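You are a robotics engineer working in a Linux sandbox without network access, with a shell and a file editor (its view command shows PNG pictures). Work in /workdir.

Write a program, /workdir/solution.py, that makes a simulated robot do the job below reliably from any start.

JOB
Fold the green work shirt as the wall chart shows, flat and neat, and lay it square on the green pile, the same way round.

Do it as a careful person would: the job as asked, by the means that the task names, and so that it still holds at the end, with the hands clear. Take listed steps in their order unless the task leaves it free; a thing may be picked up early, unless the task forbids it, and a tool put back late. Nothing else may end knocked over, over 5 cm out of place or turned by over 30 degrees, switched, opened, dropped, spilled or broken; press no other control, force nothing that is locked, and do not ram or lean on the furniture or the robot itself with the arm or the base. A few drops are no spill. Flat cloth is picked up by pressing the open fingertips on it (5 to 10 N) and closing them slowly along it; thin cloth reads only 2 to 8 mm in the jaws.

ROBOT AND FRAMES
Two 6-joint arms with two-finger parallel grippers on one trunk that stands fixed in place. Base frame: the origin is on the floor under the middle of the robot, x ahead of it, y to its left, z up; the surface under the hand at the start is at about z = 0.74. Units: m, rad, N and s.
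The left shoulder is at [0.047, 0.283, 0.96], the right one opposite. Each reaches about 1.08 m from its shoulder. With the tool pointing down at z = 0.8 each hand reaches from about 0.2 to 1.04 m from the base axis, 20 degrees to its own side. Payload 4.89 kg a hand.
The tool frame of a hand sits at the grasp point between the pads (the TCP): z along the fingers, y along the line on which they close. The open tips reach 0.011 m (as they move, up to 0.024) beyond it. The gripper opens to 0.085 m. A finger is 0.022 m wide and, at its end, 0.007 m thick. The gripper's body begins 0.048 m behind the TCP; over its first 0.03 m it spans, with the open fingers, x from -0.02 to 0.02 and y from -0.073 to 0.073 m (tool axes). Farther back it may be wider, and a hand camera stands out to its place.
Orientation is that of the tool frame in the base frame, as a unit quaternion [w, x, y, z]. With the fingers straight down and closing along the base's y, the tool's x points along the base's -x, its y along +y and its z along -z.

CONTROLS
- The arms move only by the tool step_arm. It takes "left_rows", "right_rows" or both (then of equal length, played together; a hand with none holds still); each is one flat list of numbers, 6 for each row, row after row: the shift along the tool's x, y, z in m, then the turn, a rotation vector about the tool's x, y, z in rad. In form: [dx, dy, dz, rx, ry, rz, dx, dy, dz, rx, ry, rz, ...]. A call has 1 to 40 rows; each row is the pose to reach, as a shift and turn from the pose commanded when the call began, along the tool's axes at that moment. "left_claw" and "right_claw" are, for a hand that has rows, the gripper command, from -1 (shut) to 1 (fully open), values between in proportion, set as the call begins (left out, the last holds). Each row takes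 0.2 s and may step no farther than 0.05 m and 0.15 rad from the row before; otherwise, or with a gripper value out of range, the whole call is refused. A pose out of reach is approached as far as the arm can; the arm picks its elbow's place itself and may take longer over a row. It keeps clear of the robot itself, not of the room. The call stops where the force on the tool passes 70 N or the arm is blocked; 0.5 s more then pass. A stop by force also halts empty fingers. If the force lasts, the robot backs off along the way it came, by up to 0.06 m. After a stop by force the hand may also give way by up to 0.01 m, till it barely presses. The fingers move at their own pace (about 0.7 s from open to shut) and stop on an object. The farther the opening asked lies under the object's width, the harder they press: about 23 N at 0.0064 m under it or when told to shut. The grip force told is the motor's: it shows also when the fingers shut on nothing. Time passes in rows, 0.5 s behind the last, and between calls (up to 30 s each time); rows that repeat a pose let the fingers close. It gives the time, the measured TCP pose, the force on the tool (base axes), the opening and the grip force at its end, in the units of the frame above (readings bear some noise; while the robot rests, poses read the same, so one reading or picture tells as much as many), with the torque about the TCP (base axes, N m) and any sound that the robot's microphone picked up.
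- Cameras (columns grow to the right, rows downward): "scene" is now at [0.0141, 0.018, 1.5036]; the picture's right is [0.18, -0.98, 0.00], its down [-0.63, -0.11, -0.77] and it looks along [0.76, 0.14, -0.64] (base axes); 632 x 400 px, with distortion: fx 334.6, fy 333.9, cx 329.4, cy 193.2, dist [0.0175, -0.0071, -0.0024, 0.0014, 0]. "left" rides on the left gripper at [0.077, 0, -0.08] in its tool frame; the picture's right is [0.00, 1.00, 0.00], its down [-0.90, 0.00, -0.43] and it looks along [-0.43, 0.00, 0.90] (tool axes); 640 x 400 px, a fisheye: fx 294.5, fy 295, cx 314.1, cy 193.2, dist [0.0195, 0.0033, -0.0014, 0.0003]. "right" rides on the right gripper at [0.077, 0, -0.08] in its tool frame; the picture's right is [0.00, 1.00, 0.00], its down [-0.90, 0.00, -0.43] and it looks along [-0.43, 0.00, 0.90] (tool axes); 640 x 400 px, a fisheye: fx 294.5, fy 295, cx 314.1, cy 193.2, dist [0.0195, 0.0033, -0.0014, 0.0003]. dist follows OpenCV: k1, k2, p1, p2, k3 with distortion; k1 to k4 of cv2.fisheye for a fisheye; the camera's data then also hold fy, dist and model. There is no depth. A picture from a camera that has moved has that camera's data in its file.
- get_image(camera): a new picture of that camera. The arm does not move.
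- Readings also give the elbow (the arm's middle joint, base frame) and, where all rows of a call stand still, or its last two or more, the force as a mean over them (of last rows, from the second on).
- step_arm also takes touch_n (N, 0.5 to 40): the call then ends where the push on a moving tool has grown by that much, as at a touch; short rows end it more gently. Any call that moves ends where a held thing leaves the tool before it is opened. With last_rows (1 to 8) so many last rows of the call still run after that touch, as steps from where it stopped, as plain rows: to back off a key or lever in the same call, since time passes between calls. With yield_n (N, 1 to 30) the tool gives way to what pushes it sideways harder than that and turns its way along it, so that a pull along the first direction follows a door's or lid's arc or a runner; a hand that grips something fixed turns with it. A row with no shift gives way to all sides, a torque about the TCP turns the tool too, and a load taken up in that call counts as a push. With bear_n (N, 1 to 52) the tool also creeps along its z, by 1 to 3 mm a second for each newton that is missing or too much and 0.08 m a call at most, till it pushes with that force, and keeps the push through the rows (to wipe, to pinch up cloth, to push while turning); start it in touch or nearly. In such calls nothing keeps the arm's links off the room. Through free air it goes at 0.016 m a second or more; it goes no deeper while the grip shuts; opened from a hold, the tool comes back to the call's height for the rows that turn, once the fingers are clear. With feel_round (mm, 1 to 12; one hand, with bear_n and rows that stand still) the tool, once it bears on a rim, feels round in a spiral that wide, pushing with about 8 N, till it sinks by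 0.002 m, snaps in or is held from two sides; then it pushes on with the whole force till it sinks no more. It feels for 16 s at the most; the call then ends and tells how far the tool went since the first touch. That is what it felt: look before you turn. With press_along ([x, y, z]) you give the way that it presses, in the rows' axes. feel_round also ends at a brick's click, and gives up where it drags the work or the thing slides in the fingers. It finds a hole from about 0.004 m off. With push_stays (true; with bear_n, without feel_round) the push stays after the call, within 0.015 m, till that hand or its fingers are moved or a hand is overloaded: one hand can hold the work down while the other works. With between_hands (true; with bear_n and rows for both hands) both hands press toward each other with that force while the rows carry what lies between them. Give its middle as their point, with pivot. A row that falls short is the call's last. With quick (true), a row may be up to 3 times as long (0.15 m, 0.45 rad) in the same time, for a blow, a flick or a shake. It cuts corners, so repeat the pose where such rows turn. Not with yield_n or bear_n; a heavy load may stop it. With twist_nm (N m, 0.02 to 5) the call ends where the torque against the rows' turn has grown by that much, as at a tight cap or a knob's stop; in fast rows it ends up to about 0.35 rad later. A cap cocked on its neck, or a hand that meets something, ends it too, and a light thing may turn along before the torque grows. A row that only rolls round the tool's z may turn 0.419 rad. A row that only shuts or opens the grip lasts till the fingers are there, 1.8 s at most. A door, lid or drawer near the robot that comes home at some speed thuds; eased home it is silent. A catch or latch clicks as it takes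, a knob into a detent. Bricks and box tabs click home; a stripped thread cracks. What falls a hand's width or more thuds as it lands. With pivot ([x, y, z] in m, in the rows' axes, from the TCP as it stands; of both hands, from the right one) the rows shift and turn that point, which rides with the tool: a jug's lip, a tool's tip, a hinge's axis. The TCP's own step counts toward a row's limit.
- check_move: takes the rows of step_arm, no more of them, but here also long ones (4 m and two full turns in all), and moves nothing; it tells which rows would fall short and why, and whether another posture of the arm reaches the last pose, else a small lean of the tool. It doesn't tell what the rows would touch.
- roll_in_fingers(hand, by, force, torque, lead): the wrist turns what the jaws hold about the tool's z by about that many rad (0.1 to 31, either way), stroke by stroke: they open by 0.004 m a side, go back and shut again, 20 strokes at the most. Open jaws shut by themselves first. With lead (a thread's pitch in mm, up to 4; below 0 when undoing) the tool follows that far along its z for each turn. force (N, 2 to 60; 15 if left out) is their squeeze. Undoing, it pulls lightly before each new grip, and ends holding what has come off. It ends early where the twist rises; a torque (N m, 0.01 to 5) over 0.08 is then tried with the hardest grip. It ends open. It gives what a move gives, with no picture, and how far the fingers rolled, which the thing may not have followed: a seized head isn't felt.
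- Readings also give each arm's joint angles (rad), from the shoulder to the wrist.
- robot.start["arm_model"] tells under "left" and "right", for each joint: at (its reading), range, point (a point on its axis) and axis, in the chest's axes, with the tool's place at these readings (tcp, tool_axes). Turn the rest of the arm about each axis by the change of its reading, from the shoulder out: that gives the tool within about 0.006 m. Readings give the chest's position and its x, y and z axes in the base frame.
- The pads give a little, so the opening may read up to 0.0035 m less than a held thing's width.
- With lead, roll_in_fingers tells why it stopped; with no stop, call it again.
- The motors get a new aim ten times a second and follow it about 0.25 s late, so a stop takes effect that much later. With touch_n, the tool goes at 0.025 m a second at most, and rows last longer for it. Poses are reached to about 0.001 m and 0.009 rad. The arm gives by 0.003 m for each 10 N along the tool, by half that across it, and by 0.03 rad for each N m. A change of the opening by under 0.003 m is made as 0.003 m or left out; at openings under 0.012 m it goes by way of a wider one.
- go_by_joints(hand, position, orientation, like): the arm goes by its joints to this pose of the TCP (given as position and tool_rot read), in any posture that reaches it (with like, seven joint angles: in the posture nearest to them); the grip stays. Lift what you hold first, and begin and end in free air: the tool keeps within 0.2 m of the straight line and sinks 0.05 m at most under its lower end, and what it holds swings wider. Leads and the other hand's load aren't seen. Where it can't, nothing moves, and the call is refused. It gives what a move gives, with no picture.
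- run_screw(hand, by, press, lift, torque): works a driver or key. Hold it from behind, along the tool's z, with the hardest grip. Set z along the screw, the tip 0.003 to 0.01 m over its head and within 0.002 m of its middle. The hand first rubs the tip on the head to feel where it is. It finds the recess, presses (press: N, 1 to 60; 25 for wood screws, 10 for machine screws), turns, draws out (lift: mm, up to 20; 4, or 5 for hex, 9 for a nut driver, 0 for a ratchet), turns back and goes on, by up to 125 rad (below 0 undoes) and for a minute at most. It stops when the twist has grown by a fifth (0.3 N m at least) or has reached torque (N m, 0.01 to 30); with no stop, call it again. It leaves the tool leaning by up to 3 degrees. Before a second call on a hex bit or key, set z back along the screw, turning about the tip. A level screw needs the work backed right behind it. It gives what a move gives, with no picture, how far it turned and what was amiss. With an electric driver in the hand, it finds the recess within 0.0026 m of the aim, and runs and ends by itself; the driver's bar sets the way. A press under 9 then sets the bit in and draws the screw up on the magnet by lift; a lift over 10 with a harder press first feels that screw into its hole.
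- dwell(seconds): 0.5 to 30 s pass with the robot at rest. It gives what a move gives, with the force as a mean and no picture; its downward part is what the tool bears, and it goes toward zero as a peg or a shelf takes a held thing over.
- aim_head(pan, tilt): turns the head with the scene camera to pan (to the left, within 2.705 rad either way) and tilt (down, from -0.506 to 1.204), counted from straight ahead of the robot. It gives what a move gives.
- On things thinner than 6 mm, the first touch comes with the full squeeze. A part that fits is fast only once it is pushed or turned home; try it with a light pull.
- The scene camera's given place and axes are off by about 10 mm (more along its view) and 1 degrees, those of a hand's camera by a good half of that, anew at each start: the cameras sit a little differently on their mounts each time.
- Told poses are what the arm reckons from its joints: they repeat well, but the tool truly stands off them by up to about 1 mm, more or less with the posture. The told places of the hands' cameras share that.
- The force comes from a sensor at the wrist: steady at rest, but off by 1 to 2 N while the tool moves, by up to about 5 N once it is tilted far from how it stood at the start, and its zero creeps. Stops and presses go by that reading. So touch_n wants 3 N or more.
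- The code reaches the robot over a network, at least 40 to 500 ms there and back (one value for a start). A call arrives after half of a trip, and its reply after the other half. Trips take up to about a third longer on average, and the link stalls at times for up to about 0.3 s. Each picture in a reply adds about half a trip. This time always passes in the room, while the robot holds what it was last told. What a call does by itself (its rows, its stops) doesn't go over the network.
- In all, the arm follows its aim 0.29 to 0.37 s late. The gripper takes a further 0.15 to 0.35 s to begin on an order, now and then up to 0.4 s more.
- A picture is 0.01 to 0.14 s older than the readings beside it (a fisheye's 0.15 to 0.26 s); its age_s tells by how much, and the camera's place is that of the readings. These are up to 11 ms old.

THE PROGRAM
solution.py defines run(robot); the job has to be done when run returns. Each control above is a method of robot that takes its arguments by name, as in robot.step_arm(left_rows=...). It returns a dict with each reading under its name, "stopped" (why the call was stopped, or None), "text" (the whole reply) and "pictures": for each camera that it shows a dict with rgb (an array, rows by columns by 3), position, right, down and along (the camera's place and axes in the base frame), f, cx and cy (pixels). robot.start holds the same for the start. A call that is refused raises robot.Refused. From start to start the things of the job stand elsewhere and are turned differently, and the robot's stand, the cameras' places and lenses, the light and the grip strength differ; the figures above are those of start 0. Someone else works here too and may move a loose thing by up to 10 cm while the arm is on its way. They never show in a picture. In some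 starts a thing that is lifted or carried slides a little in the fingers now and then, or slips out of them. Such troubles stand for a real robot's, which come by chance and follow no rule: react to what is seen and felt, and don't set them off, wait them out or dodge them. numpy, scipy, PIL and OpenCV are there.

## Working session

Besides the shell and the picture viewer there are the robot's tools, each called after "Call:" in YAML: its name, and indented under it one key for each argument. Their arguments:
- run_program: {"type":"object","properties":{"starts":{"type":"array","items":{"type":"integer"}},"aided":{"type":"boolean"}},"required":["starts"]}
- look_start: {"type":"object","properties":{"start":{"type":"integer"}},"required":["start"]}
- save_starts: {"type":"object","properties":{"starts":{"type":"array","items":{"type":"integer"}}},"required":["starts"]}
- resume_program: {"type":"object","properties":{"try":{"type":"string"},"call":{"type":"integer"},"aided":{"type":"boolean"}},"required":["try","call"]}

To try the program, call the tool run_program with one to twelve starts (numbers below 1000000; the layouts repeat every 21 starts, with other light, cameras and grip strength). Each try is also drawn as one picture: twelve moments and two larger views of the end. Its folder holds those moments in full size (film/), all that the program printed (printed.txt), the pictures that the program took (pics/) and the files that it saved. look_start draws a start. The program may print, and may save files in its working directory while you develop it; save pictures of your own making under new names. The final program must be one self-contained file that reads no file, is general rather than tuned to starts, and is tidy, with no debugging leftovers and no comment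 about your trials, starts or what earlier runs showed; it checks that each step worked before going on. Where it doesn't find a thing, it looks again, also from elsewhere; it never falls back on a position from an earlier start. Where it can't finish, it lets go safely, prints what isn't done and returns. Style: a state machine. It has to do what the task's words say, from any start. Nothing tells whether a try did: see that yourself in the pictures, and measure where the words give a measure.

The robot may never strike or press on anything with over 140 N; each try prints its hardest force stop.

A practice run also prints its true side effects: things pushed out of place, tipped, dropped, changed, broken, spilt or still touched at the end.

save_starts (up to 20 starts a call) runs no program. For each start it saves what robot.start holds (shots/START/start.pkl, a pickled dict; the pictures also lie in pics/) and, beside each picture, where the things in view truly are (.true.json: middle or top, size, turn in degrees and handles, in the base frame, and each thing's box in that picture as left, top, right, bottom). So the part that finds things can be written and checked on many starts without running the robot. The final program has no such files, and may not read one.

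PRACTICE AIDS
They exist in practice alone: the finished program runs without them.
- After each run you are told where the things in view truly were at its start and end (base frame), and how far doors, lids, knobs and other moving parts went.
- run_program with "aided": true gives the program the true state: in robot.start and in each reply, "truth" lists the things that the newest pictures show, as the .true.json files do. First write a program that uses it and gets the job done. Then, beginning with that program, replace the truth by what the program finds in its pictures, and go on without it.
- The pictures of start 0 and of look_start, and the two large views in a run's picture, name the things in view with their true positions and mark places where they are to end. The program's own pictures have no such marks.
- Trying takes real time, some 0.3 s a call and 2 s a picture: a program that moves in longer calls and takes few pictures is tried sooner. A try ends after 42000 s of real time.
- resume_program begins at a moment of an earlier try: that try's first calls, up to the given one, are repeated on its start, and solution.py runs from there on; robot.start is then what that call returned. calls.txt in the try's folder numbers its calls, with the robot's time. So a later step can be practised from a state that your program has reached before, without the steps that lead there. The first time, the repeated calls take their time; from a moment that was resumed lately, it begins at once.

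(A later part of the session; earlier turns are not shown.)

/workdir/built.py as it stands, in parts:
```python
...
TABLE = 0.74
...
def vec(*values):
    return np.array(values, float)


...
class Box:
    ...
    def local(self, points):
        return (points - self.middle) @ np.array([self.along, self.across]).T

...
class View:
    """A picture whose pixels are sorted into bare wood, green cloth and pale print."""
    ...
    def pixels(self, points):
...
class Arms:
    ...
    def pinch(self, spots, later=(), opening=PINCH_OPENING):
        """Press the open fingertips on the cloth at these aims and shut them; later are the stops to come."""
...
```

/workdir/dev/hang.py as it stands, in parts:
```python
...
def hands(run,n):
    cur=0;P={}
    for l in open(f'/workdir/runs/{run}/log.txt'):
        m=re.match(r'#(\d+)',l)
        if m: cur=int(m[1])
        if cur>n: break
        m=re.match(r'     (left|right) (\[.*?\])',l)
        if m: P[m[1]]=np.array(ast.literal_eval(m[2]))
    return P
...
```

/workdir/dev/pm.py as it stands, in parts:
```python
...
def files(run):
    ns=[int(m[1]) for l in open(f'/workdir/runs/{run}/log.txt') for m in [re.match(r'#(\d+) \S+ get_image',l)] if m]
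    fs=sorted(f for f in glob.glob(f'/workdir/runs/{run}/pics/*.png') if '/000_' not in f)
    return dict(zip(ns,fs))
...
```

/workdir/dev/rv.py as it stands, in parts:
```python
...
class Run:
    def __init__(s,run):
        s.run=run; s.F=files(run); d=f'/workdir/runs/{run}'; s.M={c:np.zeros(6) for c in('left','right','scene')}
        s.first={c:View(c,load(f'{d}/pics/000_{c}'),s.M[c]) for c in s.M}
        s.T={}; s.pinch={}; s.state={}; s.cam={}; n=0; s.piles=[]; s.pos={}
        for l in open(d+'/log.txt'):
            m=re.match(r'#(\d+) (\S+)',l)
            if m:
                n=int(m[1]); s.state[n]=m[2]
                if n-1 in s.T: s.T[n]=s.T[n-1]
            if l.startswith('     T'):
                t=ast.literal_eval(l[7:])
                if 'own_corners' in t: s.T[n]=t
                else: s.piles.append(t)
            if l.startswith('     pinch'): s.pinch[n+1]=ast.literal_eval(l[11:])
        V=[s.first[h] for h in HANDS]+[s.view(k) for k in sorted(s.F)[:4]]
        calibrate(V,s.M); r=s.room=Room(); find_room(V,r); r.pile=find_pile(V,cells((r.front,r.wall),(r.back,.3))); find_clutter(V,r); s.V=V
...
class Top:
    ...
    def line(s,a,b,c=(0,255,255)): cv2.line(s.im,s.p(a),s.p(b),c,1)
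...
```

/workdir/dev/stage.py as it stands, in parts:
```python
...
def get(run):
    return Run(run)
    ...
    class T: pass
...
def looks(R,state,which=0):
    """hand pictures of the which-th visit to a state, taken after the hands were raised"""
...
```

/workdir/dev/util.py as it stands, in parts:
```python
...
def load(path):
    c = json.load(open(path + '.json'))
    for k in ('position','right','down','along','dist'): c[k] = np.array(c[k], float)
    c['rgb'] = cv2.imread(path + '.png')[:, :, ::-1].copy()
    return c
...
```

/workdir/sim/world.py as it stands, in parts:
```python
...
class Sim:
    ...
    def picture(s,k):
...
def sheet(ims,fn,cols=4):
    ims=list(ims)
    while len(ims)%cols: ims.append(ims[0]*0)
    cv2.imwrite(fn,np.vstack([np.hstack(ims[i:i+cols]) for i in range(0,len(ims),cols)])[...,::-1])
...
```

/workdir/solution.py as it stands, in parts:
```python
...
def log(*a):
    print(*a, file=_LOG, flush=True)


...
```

Call:
run_program:
  starts: [18,5,17,19,0,9]
  aided: true

```text
start 18: the program ran to its end; ended at 197 s after 85 calls; force stops 0; side effects: none; picture: runs/008_start18/film.png
truly, at the start (base frame, m): green work shirt middle [0.717, 0.029, 0.781], its own corners (two of the hem, then the upper outer ends) [[0.591, 0.096, 0.742], [0.72, 0.047, 0.741], [0.619, -0.032, 0.743], [0.662, 0.119, 0.741]], the middle of its top edge [0.853, -0.004, 0.749], 13% lying open; red clamp middle [0.6, 0.455, 0.749], turned -90.0 degrees; nylon wheel middle [0.66, 0.525, 0.75], turned -90.0 degrees; brass bushing middle [0.48, 0.455, 0.75], turned -90.0 degrees; black pulley middle [0.535, 0.525, 0.749], turned -90.0 degrees; folded green shirt middle [0.599, -0.332, 0.769], turned -91.0 degrees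; folded green shirt middle [0.616, -0.33, 0.749], turned -93.0 degrees; blue box inner wall middle [0.545, 0.602, 0.741], turned to -0.0 degrees (shut 90.0, open 0.0); bracket middle [0.42, 0.525, 0.749], turned -90.0 degrees; blue box wall top middle [0.545, 0.629, 0.741], turned to -0.0 degrees (shut 90.0, open 0.0); blue box right front ear middle [0.661, 0.656, 0.741], turned to -0.0 degrees (shut 90.0, open 0.0); blue box front wall middle [0.545, 0.657, 0.741], turned to -0.0 degrees (shut 90.0, open 0.0)
truly, at the end (base frame, m): green work shirt middle [0.6, -0.326, 0.791], its own corners (two of the hem, then the upper outer ends) [[0.74, -0.238, 0.782], [0.716, -0.45, 0.781], [0.669, -0.322, 0.793], [0.697, -0.339, 0.791]], the middle of its top edge [0.791, -0.326, 0.768], 32% lying open; folded green shirt middle [0.599, -0.332, 0.769], turned -91.0 degrees; folded green shirt middle [0.616, -0.33, 0.749], turned -93.0 degrees
truly, parts that move: blue box inner wall turns from 90 (shut) to 0 (open) degrees: -0 at the start, -0 to -0 on the way, -0 at the end; blue box wall top turns from 90 (shut) to 0 (open) degrees: -0 at the start, -0 to -0 on the way, -0 at the end; blue box right front ear turns from 90 (shut) to 0 (open) degrees: -0 at the start, -0 to -0 on the way, -0 at the end; blue box front wall turns from 90 (shut) to 0 (open) degrees: -0 at the start, -0 to -0 on the way, -0 at the end; blue box left front ear turns from 90 (shut) to 0 (open) degrees: -0 at the start, -0 to -0 on the way, -0 at the end; blue box left side turns from 90 (shut) to 0 (open) degrees: 0 at the start, 0 to 0 on the way, 0 at the end; blue box right side turns from 90 (shut) to 0 (open) degrees: 0 at the start, 0 to 0 on the way, 0 at the end
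The shirt lies folded on the pile.

start 5: the program ran to its end; ended at 159 s after 88 calls; force stops 0; side effects: none; picture: runs/008_start5/film.png
truly, at the start (base frame, m): green work shirt middle [0.572, 0.045, 0.781], its own corners (two of the hem, then the upper outer ends) [[0.432, 0.072, 0.742], [0.57, 0.064, 0.741], [0.496, -0.042, 0.743], [0.493, 0.115, 0.741]], the middle of its top edge [0.712, 0.054, 0.749], 13% lying open; red clamp middle [0.45, 0.405, 0.749], turned -90.0 degrees; folded green shirt middle [0.464, -0.38, 0.769], turned -90.0 degrees; nylon wheel middle [0.51, 0.475, 0.75], turned -90.0 degrees; folded green shirt middle [0.481, -0.376, 0.749], turned -92.0 degrees; brass bushing middle [0.33, 0.405, 0.75], turned -90.0 degrees; black pulley middle [0.385, 0.475, 0.749], turned -90.0 degrees
truly, at the end (base frame, m): green work shirt middle [0.457, -0.379, 0.79], its own corners (two of the hem, then the upper outer ends) [[0.553, -0.195, 0.752], [0.558, -0.531, 0.742], [0.548, -0.437, 0.791], [0.601, -0.277, 0.78]], the middle of its top edge [0.635, -0.404, 0.781], 34% lying open; folded green shirt middle [0.464, -0.38, 0.769], turned -90.0 degrees; folded green shirt middle [0.481, -0.376, 0.749], turned -92.0 degrees
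truly, parts that move: blue box inner wall turns from 90 (shut) to 0 (open) degrees: -0 at the start, -0 to -0 on the way, -0 at the end; blue box wall top turns from 90 (shut) to 0 (open) degrees: -0 at the start, -0 to -0 on the way, -0 at the end; blue box right front ear turns from 90 (shut) to 0 (open) degrees: -0 at the start, -0 to -0 on the way, -0 at the end; blue box front wall turns from 90 (shut) to 0 (open) degrees: -0 at the start, -0 to -0 on the way, -0 at the end; blue box left front ear turns from 90 (shut) to 0 (open) degrees: -0 at the start, -0 to -0 on the way, -0 at the end; blue box right side turns from 90 (shut) to 0 (open) degrees: 0 at the start, 0 to 0 on the way, 0 at the end; blue box left side turns from 90 (shut) to 0 (open) degrees: 0 at the start, 0 to 0 on the way, 0 at the end
The shirt lies folded on the pile.

start 17: the program ran to its end; ended at 150 s after 87 calls; force stops 0; side effects: none; picture: runs/008_start17/film.png
truly, at the start (base frame, m): green work shirt middle [0.573, 0.043, 0.781], its own corners (two of the hem, then the upper outer ends) [[0.431, 0.058, 0.742], [0.57, 0.061, 0.741], [0.505, -0.05, 0.743], [0.489, 0.106, 0.741]], the middle of its top edge [0.712, 0.063, 0.749], 13% lying open; red clamp middle [0.45, 0.405, 0.749], turned -90.0 degrees; nylon wheel middle [0.51, 0.475, 0.75], turned -90.0 degrees; brass bushing middle [0.33, 0.405, 0.75], turned -90.0 degrees; black pulley middle [0.385, 0.475, 0.749], turned -90.0 degrees; folded green shirt middle [0.484, -0.481, 0.769], turned -82.0 degrees
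truly, at the end (base frame, m): green work shirt middle [0.452, -0.493, 0.791], its own corners (two of the hem, then the upper outer ends) [[0.567, -0.386, 0.781], [0.601, -0.654, 0.742], [0.57, -0.486, 0.781], [0.504, -0.464, 0.799]], the middle of its top edge [0.63, -0.431, 0.791], 32% lying open; folded green shirt middle [0.484, -0.481, 0.769], turned -82.0 degrees; folded green shirt middle [0.499, -0.467, 0.749], turned -85.0 degrees
truly, parts that move: blue box inner wall turns from 90 (shut) to 0 (open) degrees: -0 at the start, -0 to -0 on the way, -0 at the end; blue box wall top turns from 90 (shut) to 0 (open) degrees: -0 at the start, -0 to -0 on the way, -0 at the end; blue box right front ear turns from 90 (shut) to 0 (open) degrees: -0 at the start, -0 to -0 on the way, -0 at the end; blue box front wall turns from 90 (shut) to 0 (open) degrees: -0 at the start, -0 to -0 on the way, -0 at the end; blue box left front ear turns from 90 (shut) to 0 (open) degrees: -0 at the start, -0 to -0 on the way, -0 at the end; blue box right side turns from 90 (shut) to 0 (open) degrees: 0 at the start, 0 to 0 on the way, 0 at the end; blue box left side turns from 90 (shut) to 0 (open) degrees: 0 at the start, 0 to 0 on the way, 0 at the end
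The shirt lies folded on the pile.

start 19: the program ran to its end; ended at 210 s after 107 calls; force stops 0; side effects: none; picture: runs/008_start19/film.png
truly, at the start (base frame, m): green work shirt middle [0.722, -0.098, 0.781], its own corners (two of the hem, then the upper outer ends) [[0.589, -0.048, 0.742], [0.723, -0.079, 0.741], [0.633, -0.171, 0.743], [0.657, -0.016, 0.741]], the middle of its top edge [0.862, -0.113, 0.749], 13% lying open; red clamp middle [0.6, 0.355, 0.749], turned -90.0 degrees; brass bushing middle [0.48, 0.355, 0.75], turned -90.0 degrees; nylon wheel middle [0.66, 0.425, 0.75], turned -90.0 degrees; black pulley middle [0.535, 0.425, 0.749], turned -90.0 degrees; folded green shirt middle [0.685, -0.51, 0.769], turned -79.0 degrees; folded green shirt middle [0.698, -0.497, 0.749], turned -81.0 degrees; bracket middle [0.42, 0.425, 0.749], turned -90.0 degrees; blue box inner wall middle [0.545, 0.502, 0.741], turned to -0.0 degrees (shut 90.0, open 0.0); blue box wall top middle [0.545, 0.529, 0.741], turned to -0.0 degrees (shut 90.0, open 0.0)
truly, at the end (base frame, m): green work shirt middle [0.69, -0.506, 0.789], its own corners (two of the hem, then the upper outer ends) [[0.769, -0.359, 0.79], [0.818, -0.606, 0.778], [0.854, -0.555, 0.78], [0.77, -0.467, 0.786]], the middle of its top edge [0.868, -0.44, 0.768], 35% lying open; folded green shirt middle [0.683, -0.498, 0.769], turned -74.0 degrees; folded green shirt middle [0.698, -0.489, 0.749], turned -77.0 degrees; red clamp middle [0.6, 0.355, 0.749], turned -90.0 degrees; brass bushing middle [0.48, 0.355, 0.75], turned -90.0 degrees; black pulley middle [0.535, 0.425, 0.749], turned -90.0 degrees
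truly, parts that move: blue box inner wall turns from 90 (shut) to 0 (open) degrees: -0 at the start, -0 to -0 on the way, -0 at the end; blue box wall top turns from 90 (shut) to 0 (open) degrees: -0 at the start, -0 to -0 on the way, -0 at the end; blue box right front ear turns from 90 (shut) to 0 (open) degrees: -0 at the start, -0 to -0 on the way, -0 at the end; blue box front wall turns from 90 (shut) to 0 (open) degrees: -0 at the start, -0 to -0 on the way, -0 at the end; blue box left front ear turns from 90 (shut) to 0 (open) degrees: -0 at the start, -0 to -0 on the way, -0 at the end; blue box left side turns from 90 (shut) to 0 (open) degrees: 0 at the start, 0 to 0 on the way, 0 at the end; blue box right side turns from 90 (shut) to 0 (open) degrees: 0 at the start, 0 to 0 on the way, 0 at the end
return_pile: stopped in row 4 (right hand): the held thing left the tool; the commanded pose is now the measured one
The shirt lies folded on the pile.

start 0: the program ran to its end; ended at 215 s after 95 calls; force stops 0; side effects: none; picture: runs/008_start0/film.png
truly, at the start (base frame, m): green work shirt middle [0.707, 0.034, 0.781], its own corners (two of the hem, then the upper outer ends) [[0.564, 0.043, 0.742], [0.702, 0.052, 0.741], [0.642, -0.062, 0.743], [0.62, 0.093, 0.741]], the middle of its top edge [0.844, 0.06, 0.749], 13% lying open; brass bushing middle [0.48, 0.455, 0.75], turned -90.0 degrees; red clamp middle [0.6, 0.455, 0.749], turned -90.0 degrees; black pulley middle [0.535, 0.525, 0.749], turned -90.0 degrees; bracket middle [0.42, 0.525, 0.749], turned -90.0 degrees; nylon wheel middle [0.66, 0.525, 0.75], turned -90.0 degrees; folded green shirt middle [0.68, -0.424, 0.769], turned -95.0 degrees
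truly, at the end (base frame, m): green work shirt middle [0.556, 0.223, 0.751], its own corners (two of the hem, then the upper outer ends) [[0.511, 0.082, 0.752], [0.68, 0.131, 0.785], [0.528, 0.164, 0.762], [0.598, 0.15, 0.745]], the middle of its top edge [0.562, 0.033, 0.742], 30% lying open; folded green shirt middle [0.712, -0.402, 0.749], turned -92.0 degrees; folded green shirt middle [0.691, -0.414, 0.769], turned -90.0 degrees; red clamp middle [0.6, 0.455, 0.749], turned -90.0 degrees
truly, parts that move: blue box inner wall turns from 90 (shut) to 0 (open) degrees: -0 at the start, -0 to -0 on the way, -0 at the end; blue box wall top turns from 90 (shut) to 0 (open) degrees: -0 at the start, -0 to -0 on the way, -0 at the end; blue box front wall turns from 90 (shut) to 0 (open) degrees: -0 at the start, -0 to -0 on the way, -0 at the end; blue box left front ear turns from 90 (shut) to 0 (open) degrees: -0 at the start, -0 to -0 on the way, -0 at the end; blue box right front ear turns from 90 (shut) to 0 (open) degrees: -0 at the start, -0 to -0 on the way, -0 at the end; blue box left side turns from 90 (shut) to 0 (open) degrees: 0 at the start, 0 to 0 on the way, 0 at the end; blue box right side turns from 90 (shut) to 0 (open) degrees: 0 at the start, 0 to 0 on the way, 0 at the end
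turn_over: the cloth is out of reach
return_pile: stopped in row 3 (right hand): the held thing left the tool; the commanded pose is now the measured one
stopped before take_any
Not done: the shirt does not lie folded on the pile.

start 9: the program ran to its end; ended at 83 s after 39 calls; force stops 0; side effects: work tee is still touched; picture: runs/008_start9/film.png
truly, at the start (base frame, m): green work shirt middle [0.812, -0.308, 0.781], its own corners (two of the hem, then the upper outer ends) [[0.67, -0.324, 0.742], [0.805, -0.291, 0.741], [0.765, -0.414, 0.743], [0.717, -0.265, 0.741]], the middle of its top edge [0.944, -0.259, 0.749], 13% lying open; brass bushing middle [0.58, 0.055, 0.75], turned -90.0 degrees; bracket middle [0.52, 0.125, 0.749], turned -90.0 degrees; black pulley middle [0.635, 0.125, 0.749], turned -90.0 degrees; red clamp middle [0.7, 0.055, 0.749], turned -90.0 degrees; blue box inner wall middle [0.645, 0.202, 0.741], turned to -0.0 degrees (shut 90.0, open 0.0); nylon wheel middle [0.76, 0.125, 0.75], turned -90.0 degrees; blue box wall top middle [0.645, 0.229, 0.741], turned to -0.0 degrees (shut 90.0, open 0.0); blue box left front ear middle [0.529, 0.256, 0.741], turned to -0.0 degrees (shut 90.0, open 0.0); blue box front wall middle [0.645, 0.257, 0.741], turned to -0.0 degrees (shut 90.0, open 0.0); blue box right front ear middle [0.761, 0.256, 0.741], turned to -0.0 degrees (shut 90.0, open 0.0); folded green shirt middle [0.771, -0.797, 0.769], turned -87.0 degrees; blue box left side middle [0.529, 0.369, 0.741], turned to 0.0 degrees (shut 90.0, open 0.0)
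truly, at the end (base frame, m): green work shirt middle [1.023, -0.373, 1.101], its own corners (two of the hem, then the upper outer ends) [[1.015, 0.018, 1.324], [0.966, -0.036, 0.897], [1.003, -0.556, 0.783], [1.069, -0.502, 1.125]], the middle of its top edge [1.034, -0.681, 1.144], 14% lying open
truly, parts that move: blue box inner wall turns from 90 (shut) to 0 (open) degrees: -0 at the start, -0 to -0 on the way, -0 at the end; blue box wall top turns from 90 (shut) to 0 (open) degrees: -0 at the start, -0 to -0 on the way, -0 at the end; blue box left front ear turns from 90 (shut) to 0 (open) degrees: -0 at the start, -0 to -0 on the way, -0 at the end; blue box front wall turns from 90 (shut) to 0 (open) degrees: -0 at the start, -0 to -0 on the way, -0 at the end; blue box right front ear turns from 90 (shut) to 0 (open) degrees: -0 at the start, -0 to -0 on the way, -0 at the end; blue box left side turns from 90 (shut) to 0 (open) degrees: 0 at the start, 0 to 0 on the way, 0 at the end
lay_face_down: the left hand fell short of its aim
stopped before take_tail
Not done: the shirt does not lie folded on the pile.
```

```bash
cd /workdir/dev && cat stage.py && python stage.py 008 fold_second_side 18,5,17,19,0 "dict(k=900,hx=.3,hy=.4,cols=3,h=.005,which=0)"
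```

```text
"""stage.py batch state [starts] -> pics/a.png: merged top views at the look of a state, with truth."""
import sys,pickle,os; from rv import *
def get(run):
    return Run(run)
def merged(R,ns,mid,hx,hy,k=700,h=.005,gain=1.):
    px,py=int(2*hx*k),int(2*hy*k)
    g=np.stack(np.meshgrid(mid[0]+(px/2-np.arange(px))/k,mid[1]+(py/2-np.arange(py))/k,indexing='ij'),-1).astype('f4')
    best=np.full((px,py),-9.);out=np.zeros((px,py,3),'u1')
    for n in ns:
        v=R.view(n); u,w=v.pixels(np.dstack([g,np.full((px,py),TABLE+h,'f4')]))
        wood=np.exp(v.wood[2]); im=np.clip(cv2.remap(v.picture['rgb'],u,w,cv2.INTER_CUBIC)*(gain*175/wood),0,255).astype('u1')[...,::-1]
        d=np.linalg.norm(np.dstack([g-v.place[:2],np.full((px,py),v.place[2]-TABLE)]),axis=2)
        fing=cv2.remap(grown((v.kinds==UNSEEN)|(v.kinds==THING)&(np.arange(400)[:,None]>215),3).astype('u1'),u,w,cv2.INTER_NEAREST)
        sc=np.where((u>2)&(u<637)&(w>2)&(w<397),-d-2*fing,-8)
        m=sc>best; out[m]=im[m]; best[m]=sc[m]
    class T: pass
    t=T(); t.im=np.ascontiguousarray(out); t.p=lambda q:(int(round(py/2-(q[1]-mid[1])*k)),int(round(px/2-(q[0]-mid[0])*k)))
    t.dot=lambda q,c=(0,0,255),r=2:cv2.circle(t.im,t.p(q),r,c,-1)
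    t.line=lambda a,b,c=(0,255,255):cv2.line(t.im,t.p(a),t.p(b),c,1)
    t.text=lambda s,y=16:cv2.putText(t.im,s,(4,y),0,.5,(0,255,255),1)
    def grip(pos,yaw,op=.045):
        for s in(-1,1): m=vec(*pos[:2])+s*left_of(heading(yaw))*op/2; t.line(m-.011*heading(yaw),m+.011*heading(yaw))
    t.grip=grip
    return t
def looks(R,state,which=0):
    """hand pictures of the which-th visit to a state, taken after the hands were raised"""
    ns=[n for n in sorted(R.state) if R.state[n]==state]; visits=[]
    log=open(f'/workdir/runs/{R.run}/log.txt').read().split('\n'); cur=None; out=[]; n=0; moved=False
    for l in log:
        if l.startswith('====='):
            cur=[] if l.split()[1]==state else None; moved=False
            if cur is not None: out.append(cur)
        m=re.match(r'#(\d+) \S+ (\S+) rows=\d+ (\{.*\})',l)
        if m and cur is not None:
            if m[2]=='step_arm': moved=True
            elif moved and 'scene' not in m[3]: cur.append(int(m[1]))
    return out[which] if len(out)>which else []
if __name__=='__main__':
    b,state=sys.argv[1:3]; starts=sys.argv[3].split(',') if len(sys.argv)>3 and sys.argv[3]!='all' else sorted((d.split('start')[1] for d in glob.glob(f'/workdir/runs/{b}_*')),key=int)
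    o=dict(k=700,cols=3,hx=.3,hy=.4,h=.005,which=0); o.update(eval(sys.argv[4]) if len(sys.argv)>4 else {})
    ims=[]
    for s in starts:
        R=Run(f'{b}_start{s}'); ns=looks(R,state,o['which'])
        if not ns: continue
        T=R.T[ns[-1]]; P=np.array(T['own_corners']+[T['neck']])[:,:2]; mid=(P.min(0)+P.max(0))/2
        if state=='square_up': mid=R.room.pile.middle
        t=merged(R,ns,mid,o['hx'],o['hy'],o['k'],o['h'])
        for q in P: t.dot(q)
        for n,p in R.pinch.items():
            if R.state.get(n)==state and n>ns[0] and n<ns[-1]+3:
                for pos,yaw in p.values(): t.grip(pos,yaw)
        t.text(f"{s} top {T['top_z']-.74:.3f}"); ims.append(t.im)
        print(s,ns,'own',np.round(np.array(T['own_corners'])-[0,0,.74],3).tolist(),'neck',T['neck'])
    sheet(ims,o['cols'])
18 [51, 52] own [[0.484, 0.382, 0.012], [0.744, 0.38, 0.002], [0.884, -0.154, 0.003], [0.582, -0.16, 0.026]] neck [0.536, -0.283, 0.781]
5 [53, 54] own [[0.444, 0.347, 0.011], [0.695, 0.349, 0.003], [0.849, -0.192, 0.007], [0.55, -0.196, 0.022]] neck [0.5, -0.319, 0.781]
17 [52, 53] own [[0.406, 0.338, 0.007], [0.725, 0.322, 0.003], [0.83, -0.218, 0.001], [0.549, -0.199, 0.01]] neck [0.486, -0.336, 0.763]
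19 [51, 52] own [[0.45, 0.292, 0.004], [0.736, 0.287, 0.002], [0.887, -0.25, 0.001], [0.585, -0.255, 0.006]] neck [0.527, -0.377, 0.742]
0 [53, 54] own [[0.488, 0.386, 0.011], [0.738, 0.379, 0.002], [0.879, -0.161, 0.001], [0.588, -0.169, 0.005]] neck [0.524, -0.272, 0.768]
```

View /workdir/pics/a.png

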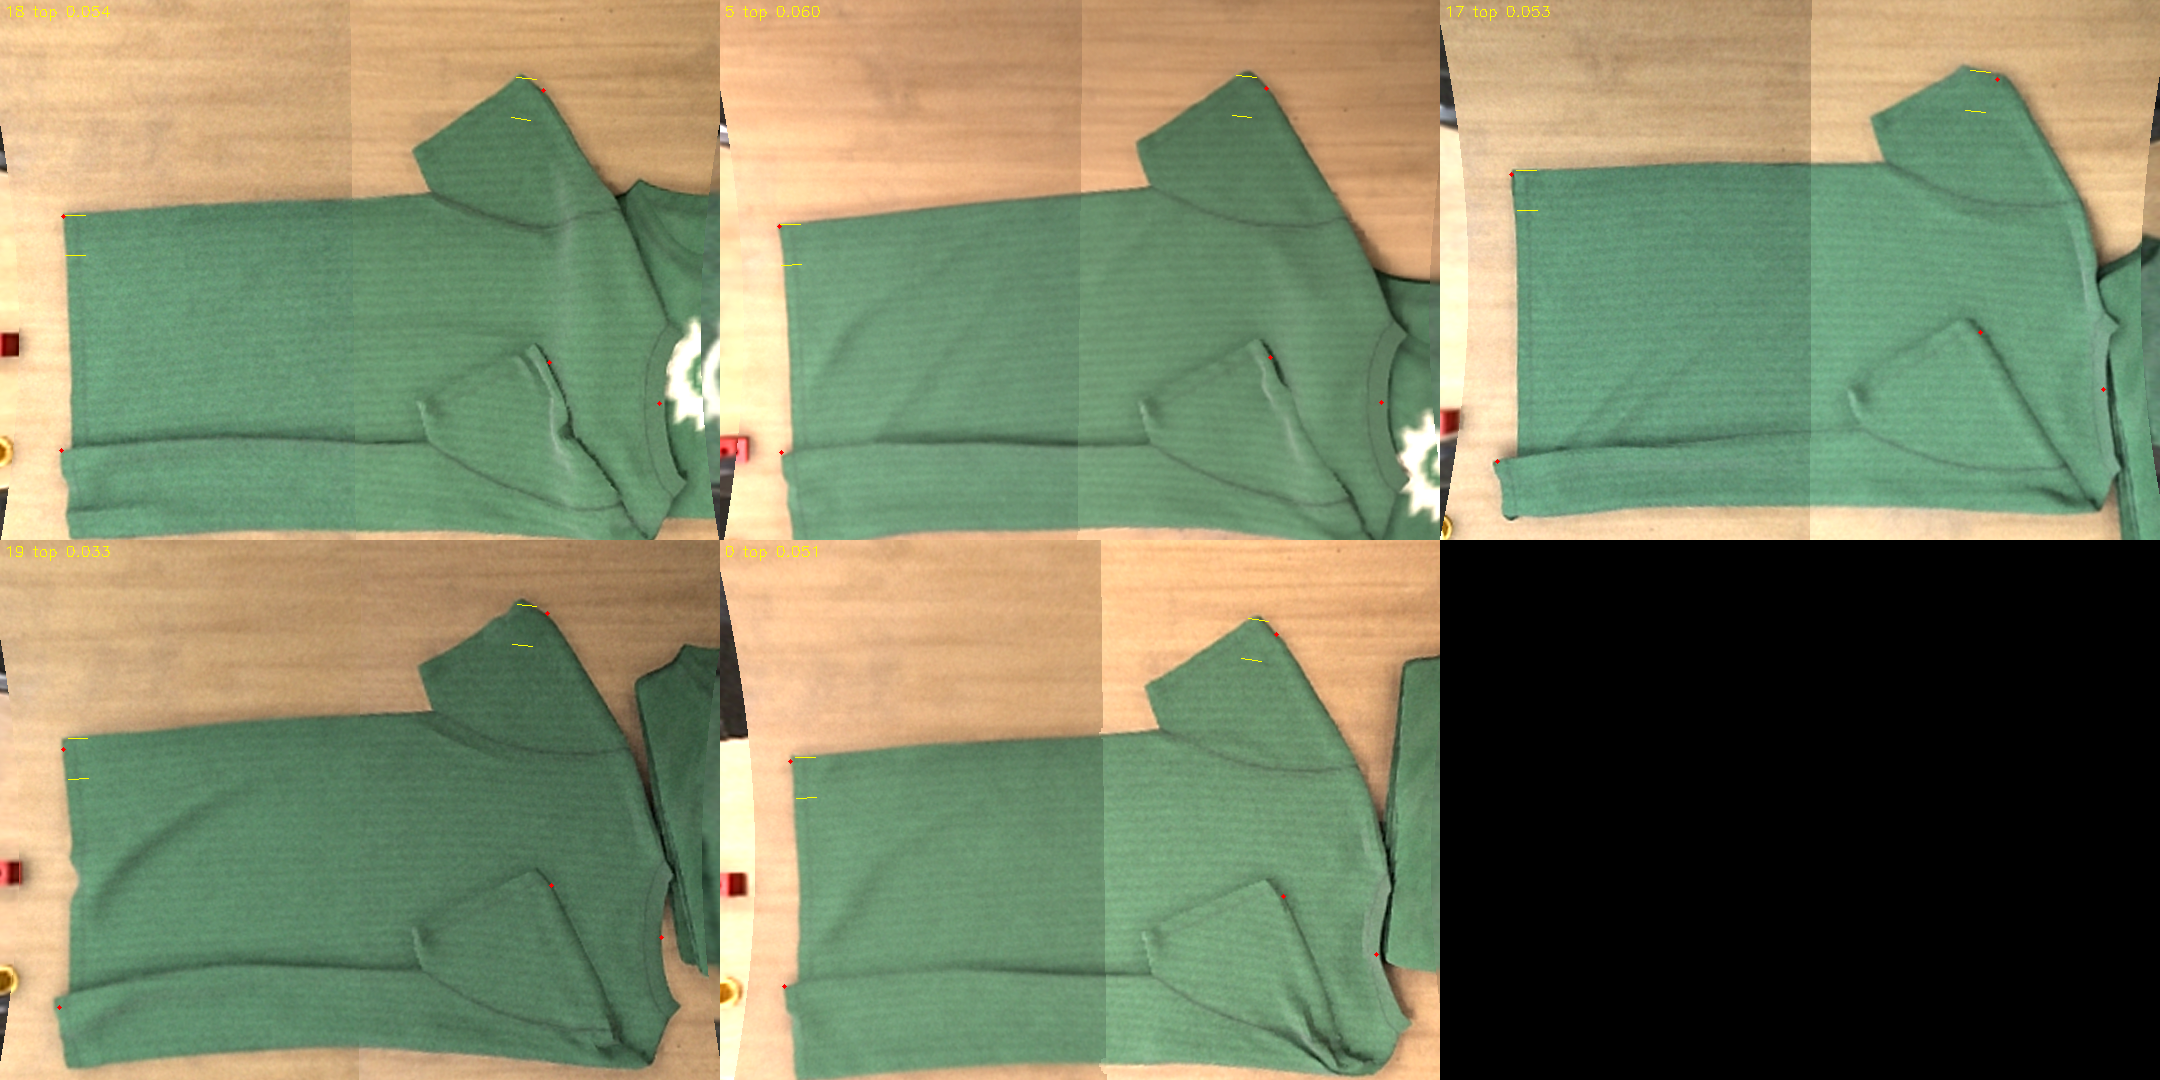

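```bash
cd /workdir/dev && python stage.py 008 fold_hem_up 18,5,17,19,0 "dict(k=800,hx=.2,hy=.4,cols=3,h=.008,which=0)" && cp ../pics/a.png ../pics/b.png && python stage.py 008 measure_packet 18,5,17,19,0 "dict(k=800,hx=.22,hy=.4,cols=3,h=.015,which=0)" && python -c "
import cv2,numpy as np
a,b=cv2.imread('/workdir/pics/b.png'),cv2.imread('/workdir/pics/a.png'); cv2.imwrite('/workdir/pics/a.png',np.vstack([a,b]))"
```

```text
18 [60, 61] own [[0.505, 0.381, 0.012], [0.639, 0.373, 0.016], [0.494, -0.141, 0.019], [0.561, -0.157, 0.021]] neck [0.544, -0.274, 0.781]
5 [62, 63] own [[0.46, 0.343, 0.01], [0.589, 0.342, 0.023], [0.467, -0.185, 0.032], [0.531, -0.201, 0.015]] neck [0.509, -0.309, 0.781]
17 [61, 62] own [[0.424, 0.338, 0.009], [0.56, 0.316, 0.021], [0.476, -0.212, 0.031], [0.547, -0.198, 0.005]] neck [0.496, -0.332, 0.756]
19 [60, 61] own [[0.457, 0.288, 0.004], [0.625, 0.278, 0.018], [0.518, -0.24, 0.031], [0.577, -0.254, 0.007]] neck [0.539, -0.373, 0.742]
0 [62, 63] own [[0.506, 0.383, 0.012], [0.642, 0.37, 0.017], [0.519, -0.153, 0.029], [0.579, -0.17, 0.005]] neck [0.537, -0.271, 0.764]
18 [69, 70] own [[0.482, -0.164, 0.068], [0.632, -0.201, 0.082], [0.499, -0.139, 0.011], [0.564, -0.155, 0.018]] neck [0.543, -0.27, 0.781]
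5 [71, 72] own [[0.449, -0.2, 0.046], [0.587, -0.238, 0.082], [0.471, -0.188, 0.023], [0.534, -0.197, 0.014]] neck [0.509, -0.305, 0.781]
17 [70, 71] own [[0.415, -0.256, 0.056], [0.556, -0.29, 0.042], [0.473, -0.213, 0.024], [0.548, -0.194, 0.005]] neck [0.494, -0.331, 0.754]
19 [69, 70] own [[0.472, -0.277, 0.038], [0.637, -0.302, 0.041], [0.522, -0.246, 0.023], [0.578, -0.256, 0.005]] neck [0.539, -0.374, 0.742]
0 [71, 72] own [[0.503, -0.235, 0.011], [0.651, -0.203, 0.046], [0.517, -0.151, 0.023], [0.581, -0.166, 0.005]] neck [0.537, -0.271, 0.763]
```

View /workdir/pics/a.png

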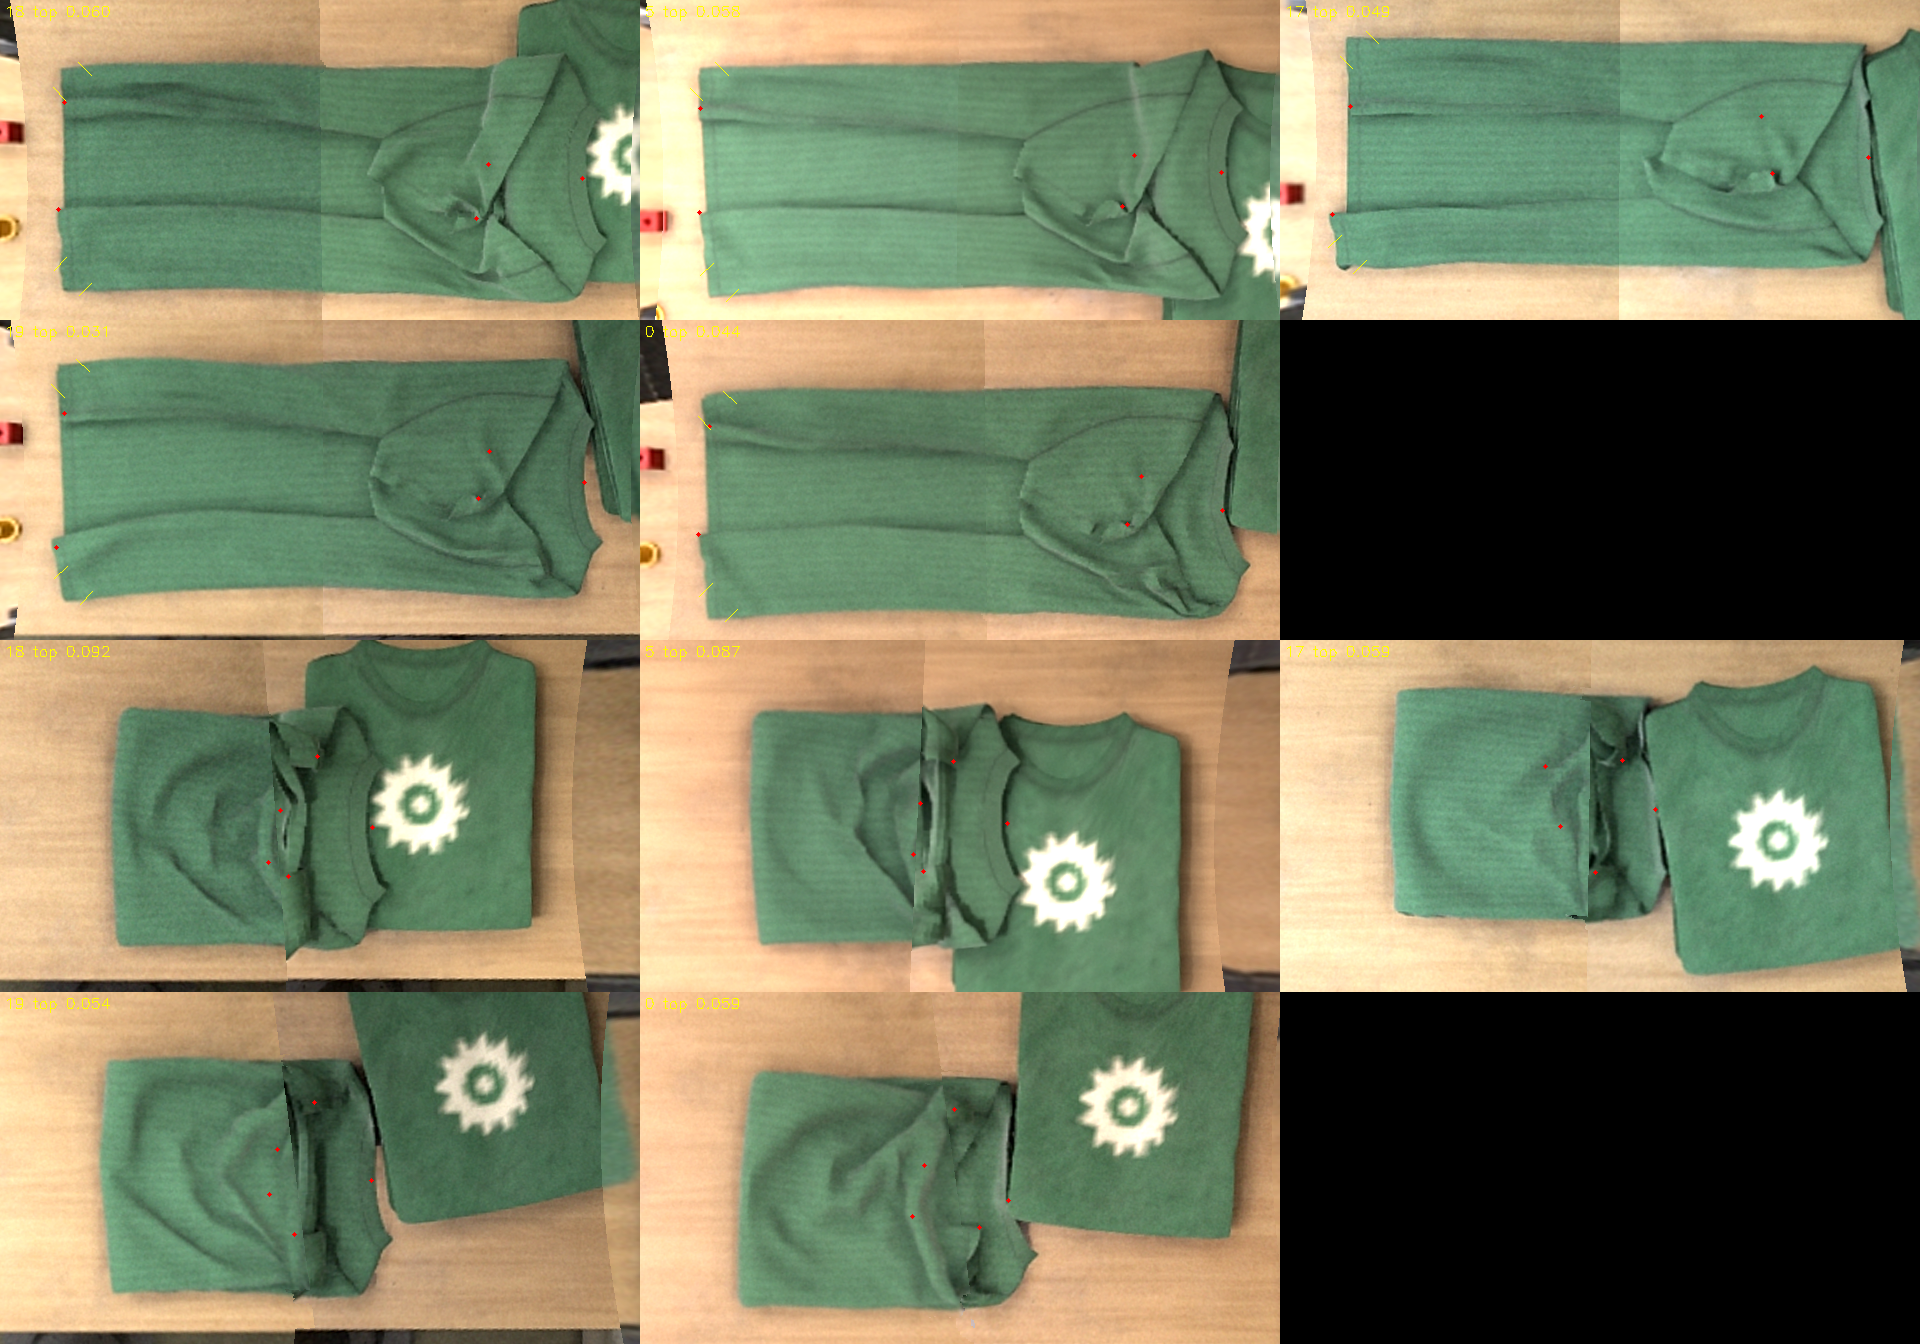

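```bash
cd /workdir/dev && cat > fin.py <<'E'
"""fin.py run,run,... : the close-ups of the check, in the pile's frame, with the pile's outline."""
from stage import *
def frozen(run,name,k=-1):
    rs=[r for r in (eval(l) for l in open(f'/workdir/runs/{run}/states.txt')) if r[1]==name]
    return rs[k] if rs else None
def thaw(o):
    if isinstance(o,tuple) and o and o[0]=='__obj__':
        x=globals()[o[1]].__new__(globals()[o[1]]); x.__dict__.update({k:thaw(v) for k,v in o[2].items()}); return x
    if isinstance(o,tuple) and o and o[0]=='__arr__': return np.array(o[1])
    if type(o) is dict: return {k:thaw(v) for k,v in o.items()}
    return o
class Light:
    """A run read from its states.txt (also a resumed one)."""
    def __init__(s,run,name='check',k=-1):
        s.run=run; s.F=files(run); s.n,_,job,room=frozen(run,name,k); s.job,s.room=thaw(job),thaw(room)
        s.T={}; s.state={}; s.pinch={}; n=0
        for l in open(f'/workdir/runs/{run}/log.txt'):
            m=re.match(r'#(\d+) (\S+)',l)
            if m:
                n=int(m[1]); s.state[n]=m[2]
                if n-1 in s.T: s.T[n]=s.T[n-1]
            if l.startswith('     T') and 'own_corners' in l: s.T[n]=ast.literal_eval(l[7:])
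            if l.startswith('     pinch'): s.pinch[n+1]=eval(l[11:])
    def view(s,n):
        c=s.F[n][:-4].split('_')[-1]; return View(c,load(s.F[n][:-4]),s.job.eyes.mounts[c],np.array(s.job.eyes.first[c].wood))
def framed(v,box,h,k=1000,hx=.25,hy=.22):
    px,py=int(2*hx*k),int(2*hy*k); a,b=np.meshgrid((px/2-np.arange(px))/k,(py/2-np.arange(py))/k,indexing='ij')
    g=(box.middle+a[...,None]*box.along+b[...,None]*box.across).astype('f4'); u,w=v.pixels(np.dstack([g,np.full((px,py),TABLE+h,'f4')]))
    im=np.ascontiguousarray(np.clip(cv2.remap(v.picture['rgb'],u,w,cv2.INTER_CUBIC)*(185/np.exp(v.wood[2])),0,255).astype('u1')[...,::-1])
    p=lambda a,b:(int(round(py/2-b*k)),int(round(px/2-a*k)))
    return im,p
if __name__=='__main__':
    ims=[]; o=dict(name='check',k=-1,h=.05,which=(-2,-1),cols=4); o.update(eval(sys.argv[2]) if len(sys.argv)>2 else {})
    for run in sys.argv[1].split(','):
        if not frozen(run,o['name'],o['k']): continue
        R=Light(run,o['name'],o['k']); pile=R.room.pile; ns=[n for n in looks(R,o['name'],o['k'])]; T=R.T.get(ns[-1])
        for i in o['which']:
            im,p=framed(R.view(ns[i]),pile,o['h'])
            for a in(-1,1):
                for b in(-1,1): cv2.line(im,p(a*.18,b*.143),p(a*.15,b*.143),(0,255,255),1); cv2.line(im,p(a*.18,b*.143),p(a*.18,b*.113),(0,255,255),1)
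            if T:
                for q in T['own_corners']+[T['neck']]: cv2.circle(im,p(*pile.local(vec(*q[:2]))),2,(0,0,255),-1)
            cv2.putText(im,f"{run} #{ns[i]} top {T['top_z']-.779:.3f}" if T else run,(4,14),0,.5,(0,255,255),1); ims.append(im)
        if T: print(run,ns,'own',[[*np.round(pile.local(vec(*q[:2])),3).tolist(),round(q[2]-.779,3)] for q in T['own_corners']+[T['neck']]],'corners',np.round(pile.local(np.array(T['corners'])[:,:2]),3).tolist())
    sheet(ims,o['cols'])
E
python fin.py 008_start18,008_start5,008_start17,008_start19
```

```text
008_start18 [79, 80, 83, 84] own [[0.141, 0.095, 0.003], [0.118, -0.117, 0.002], [0.071, 0.011, 0.014], [0.099, -0.006, 0.012], [0.193, 0.007, -0.011]] corners [[-0.159, 0.14], [-0.154, -0.142], [0.167, -0.151], [0.167, 0.151]]
008_start5 [82, 83, 86, 87] own [[0.093, 0.185, -0.027], [0.091, -0.151, -0.037], [0.083, -0.057, 0.012], [0.14, 0.101, 0.001], [0.171, -0.026, 0.002]] corners [[-0.162, 0.127], [-0.183, -0.134], [0.13, -0.176], [0.135, 0.18]]
008_start17 [81, 82, 85, 86] own [[0.097, 0.083, 0.002], [0.092, -0.187, -0.037], [0.085, -0.016, 0.002], [0.023, 0.015, 0.02], [0.153, 0.029, 0.012]] corners [[-0.204, 0.13], [-0.17, -0.143], [0.157, -0.134], [0.123, 0.128]]
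008_start19 [97, 98, 101, 102] own [[0.122, 0.11, 0.011], [0.101, -0.139, 0.0], [0.15, -0.101, 0.002], [0.094, 0.007, 0.007], [0.195, 0.005, -0.01]] corners [[-0.161, 0.136], [-0.158, -0.122], [0.143, -0.214], [0.17, 0.148]]
```

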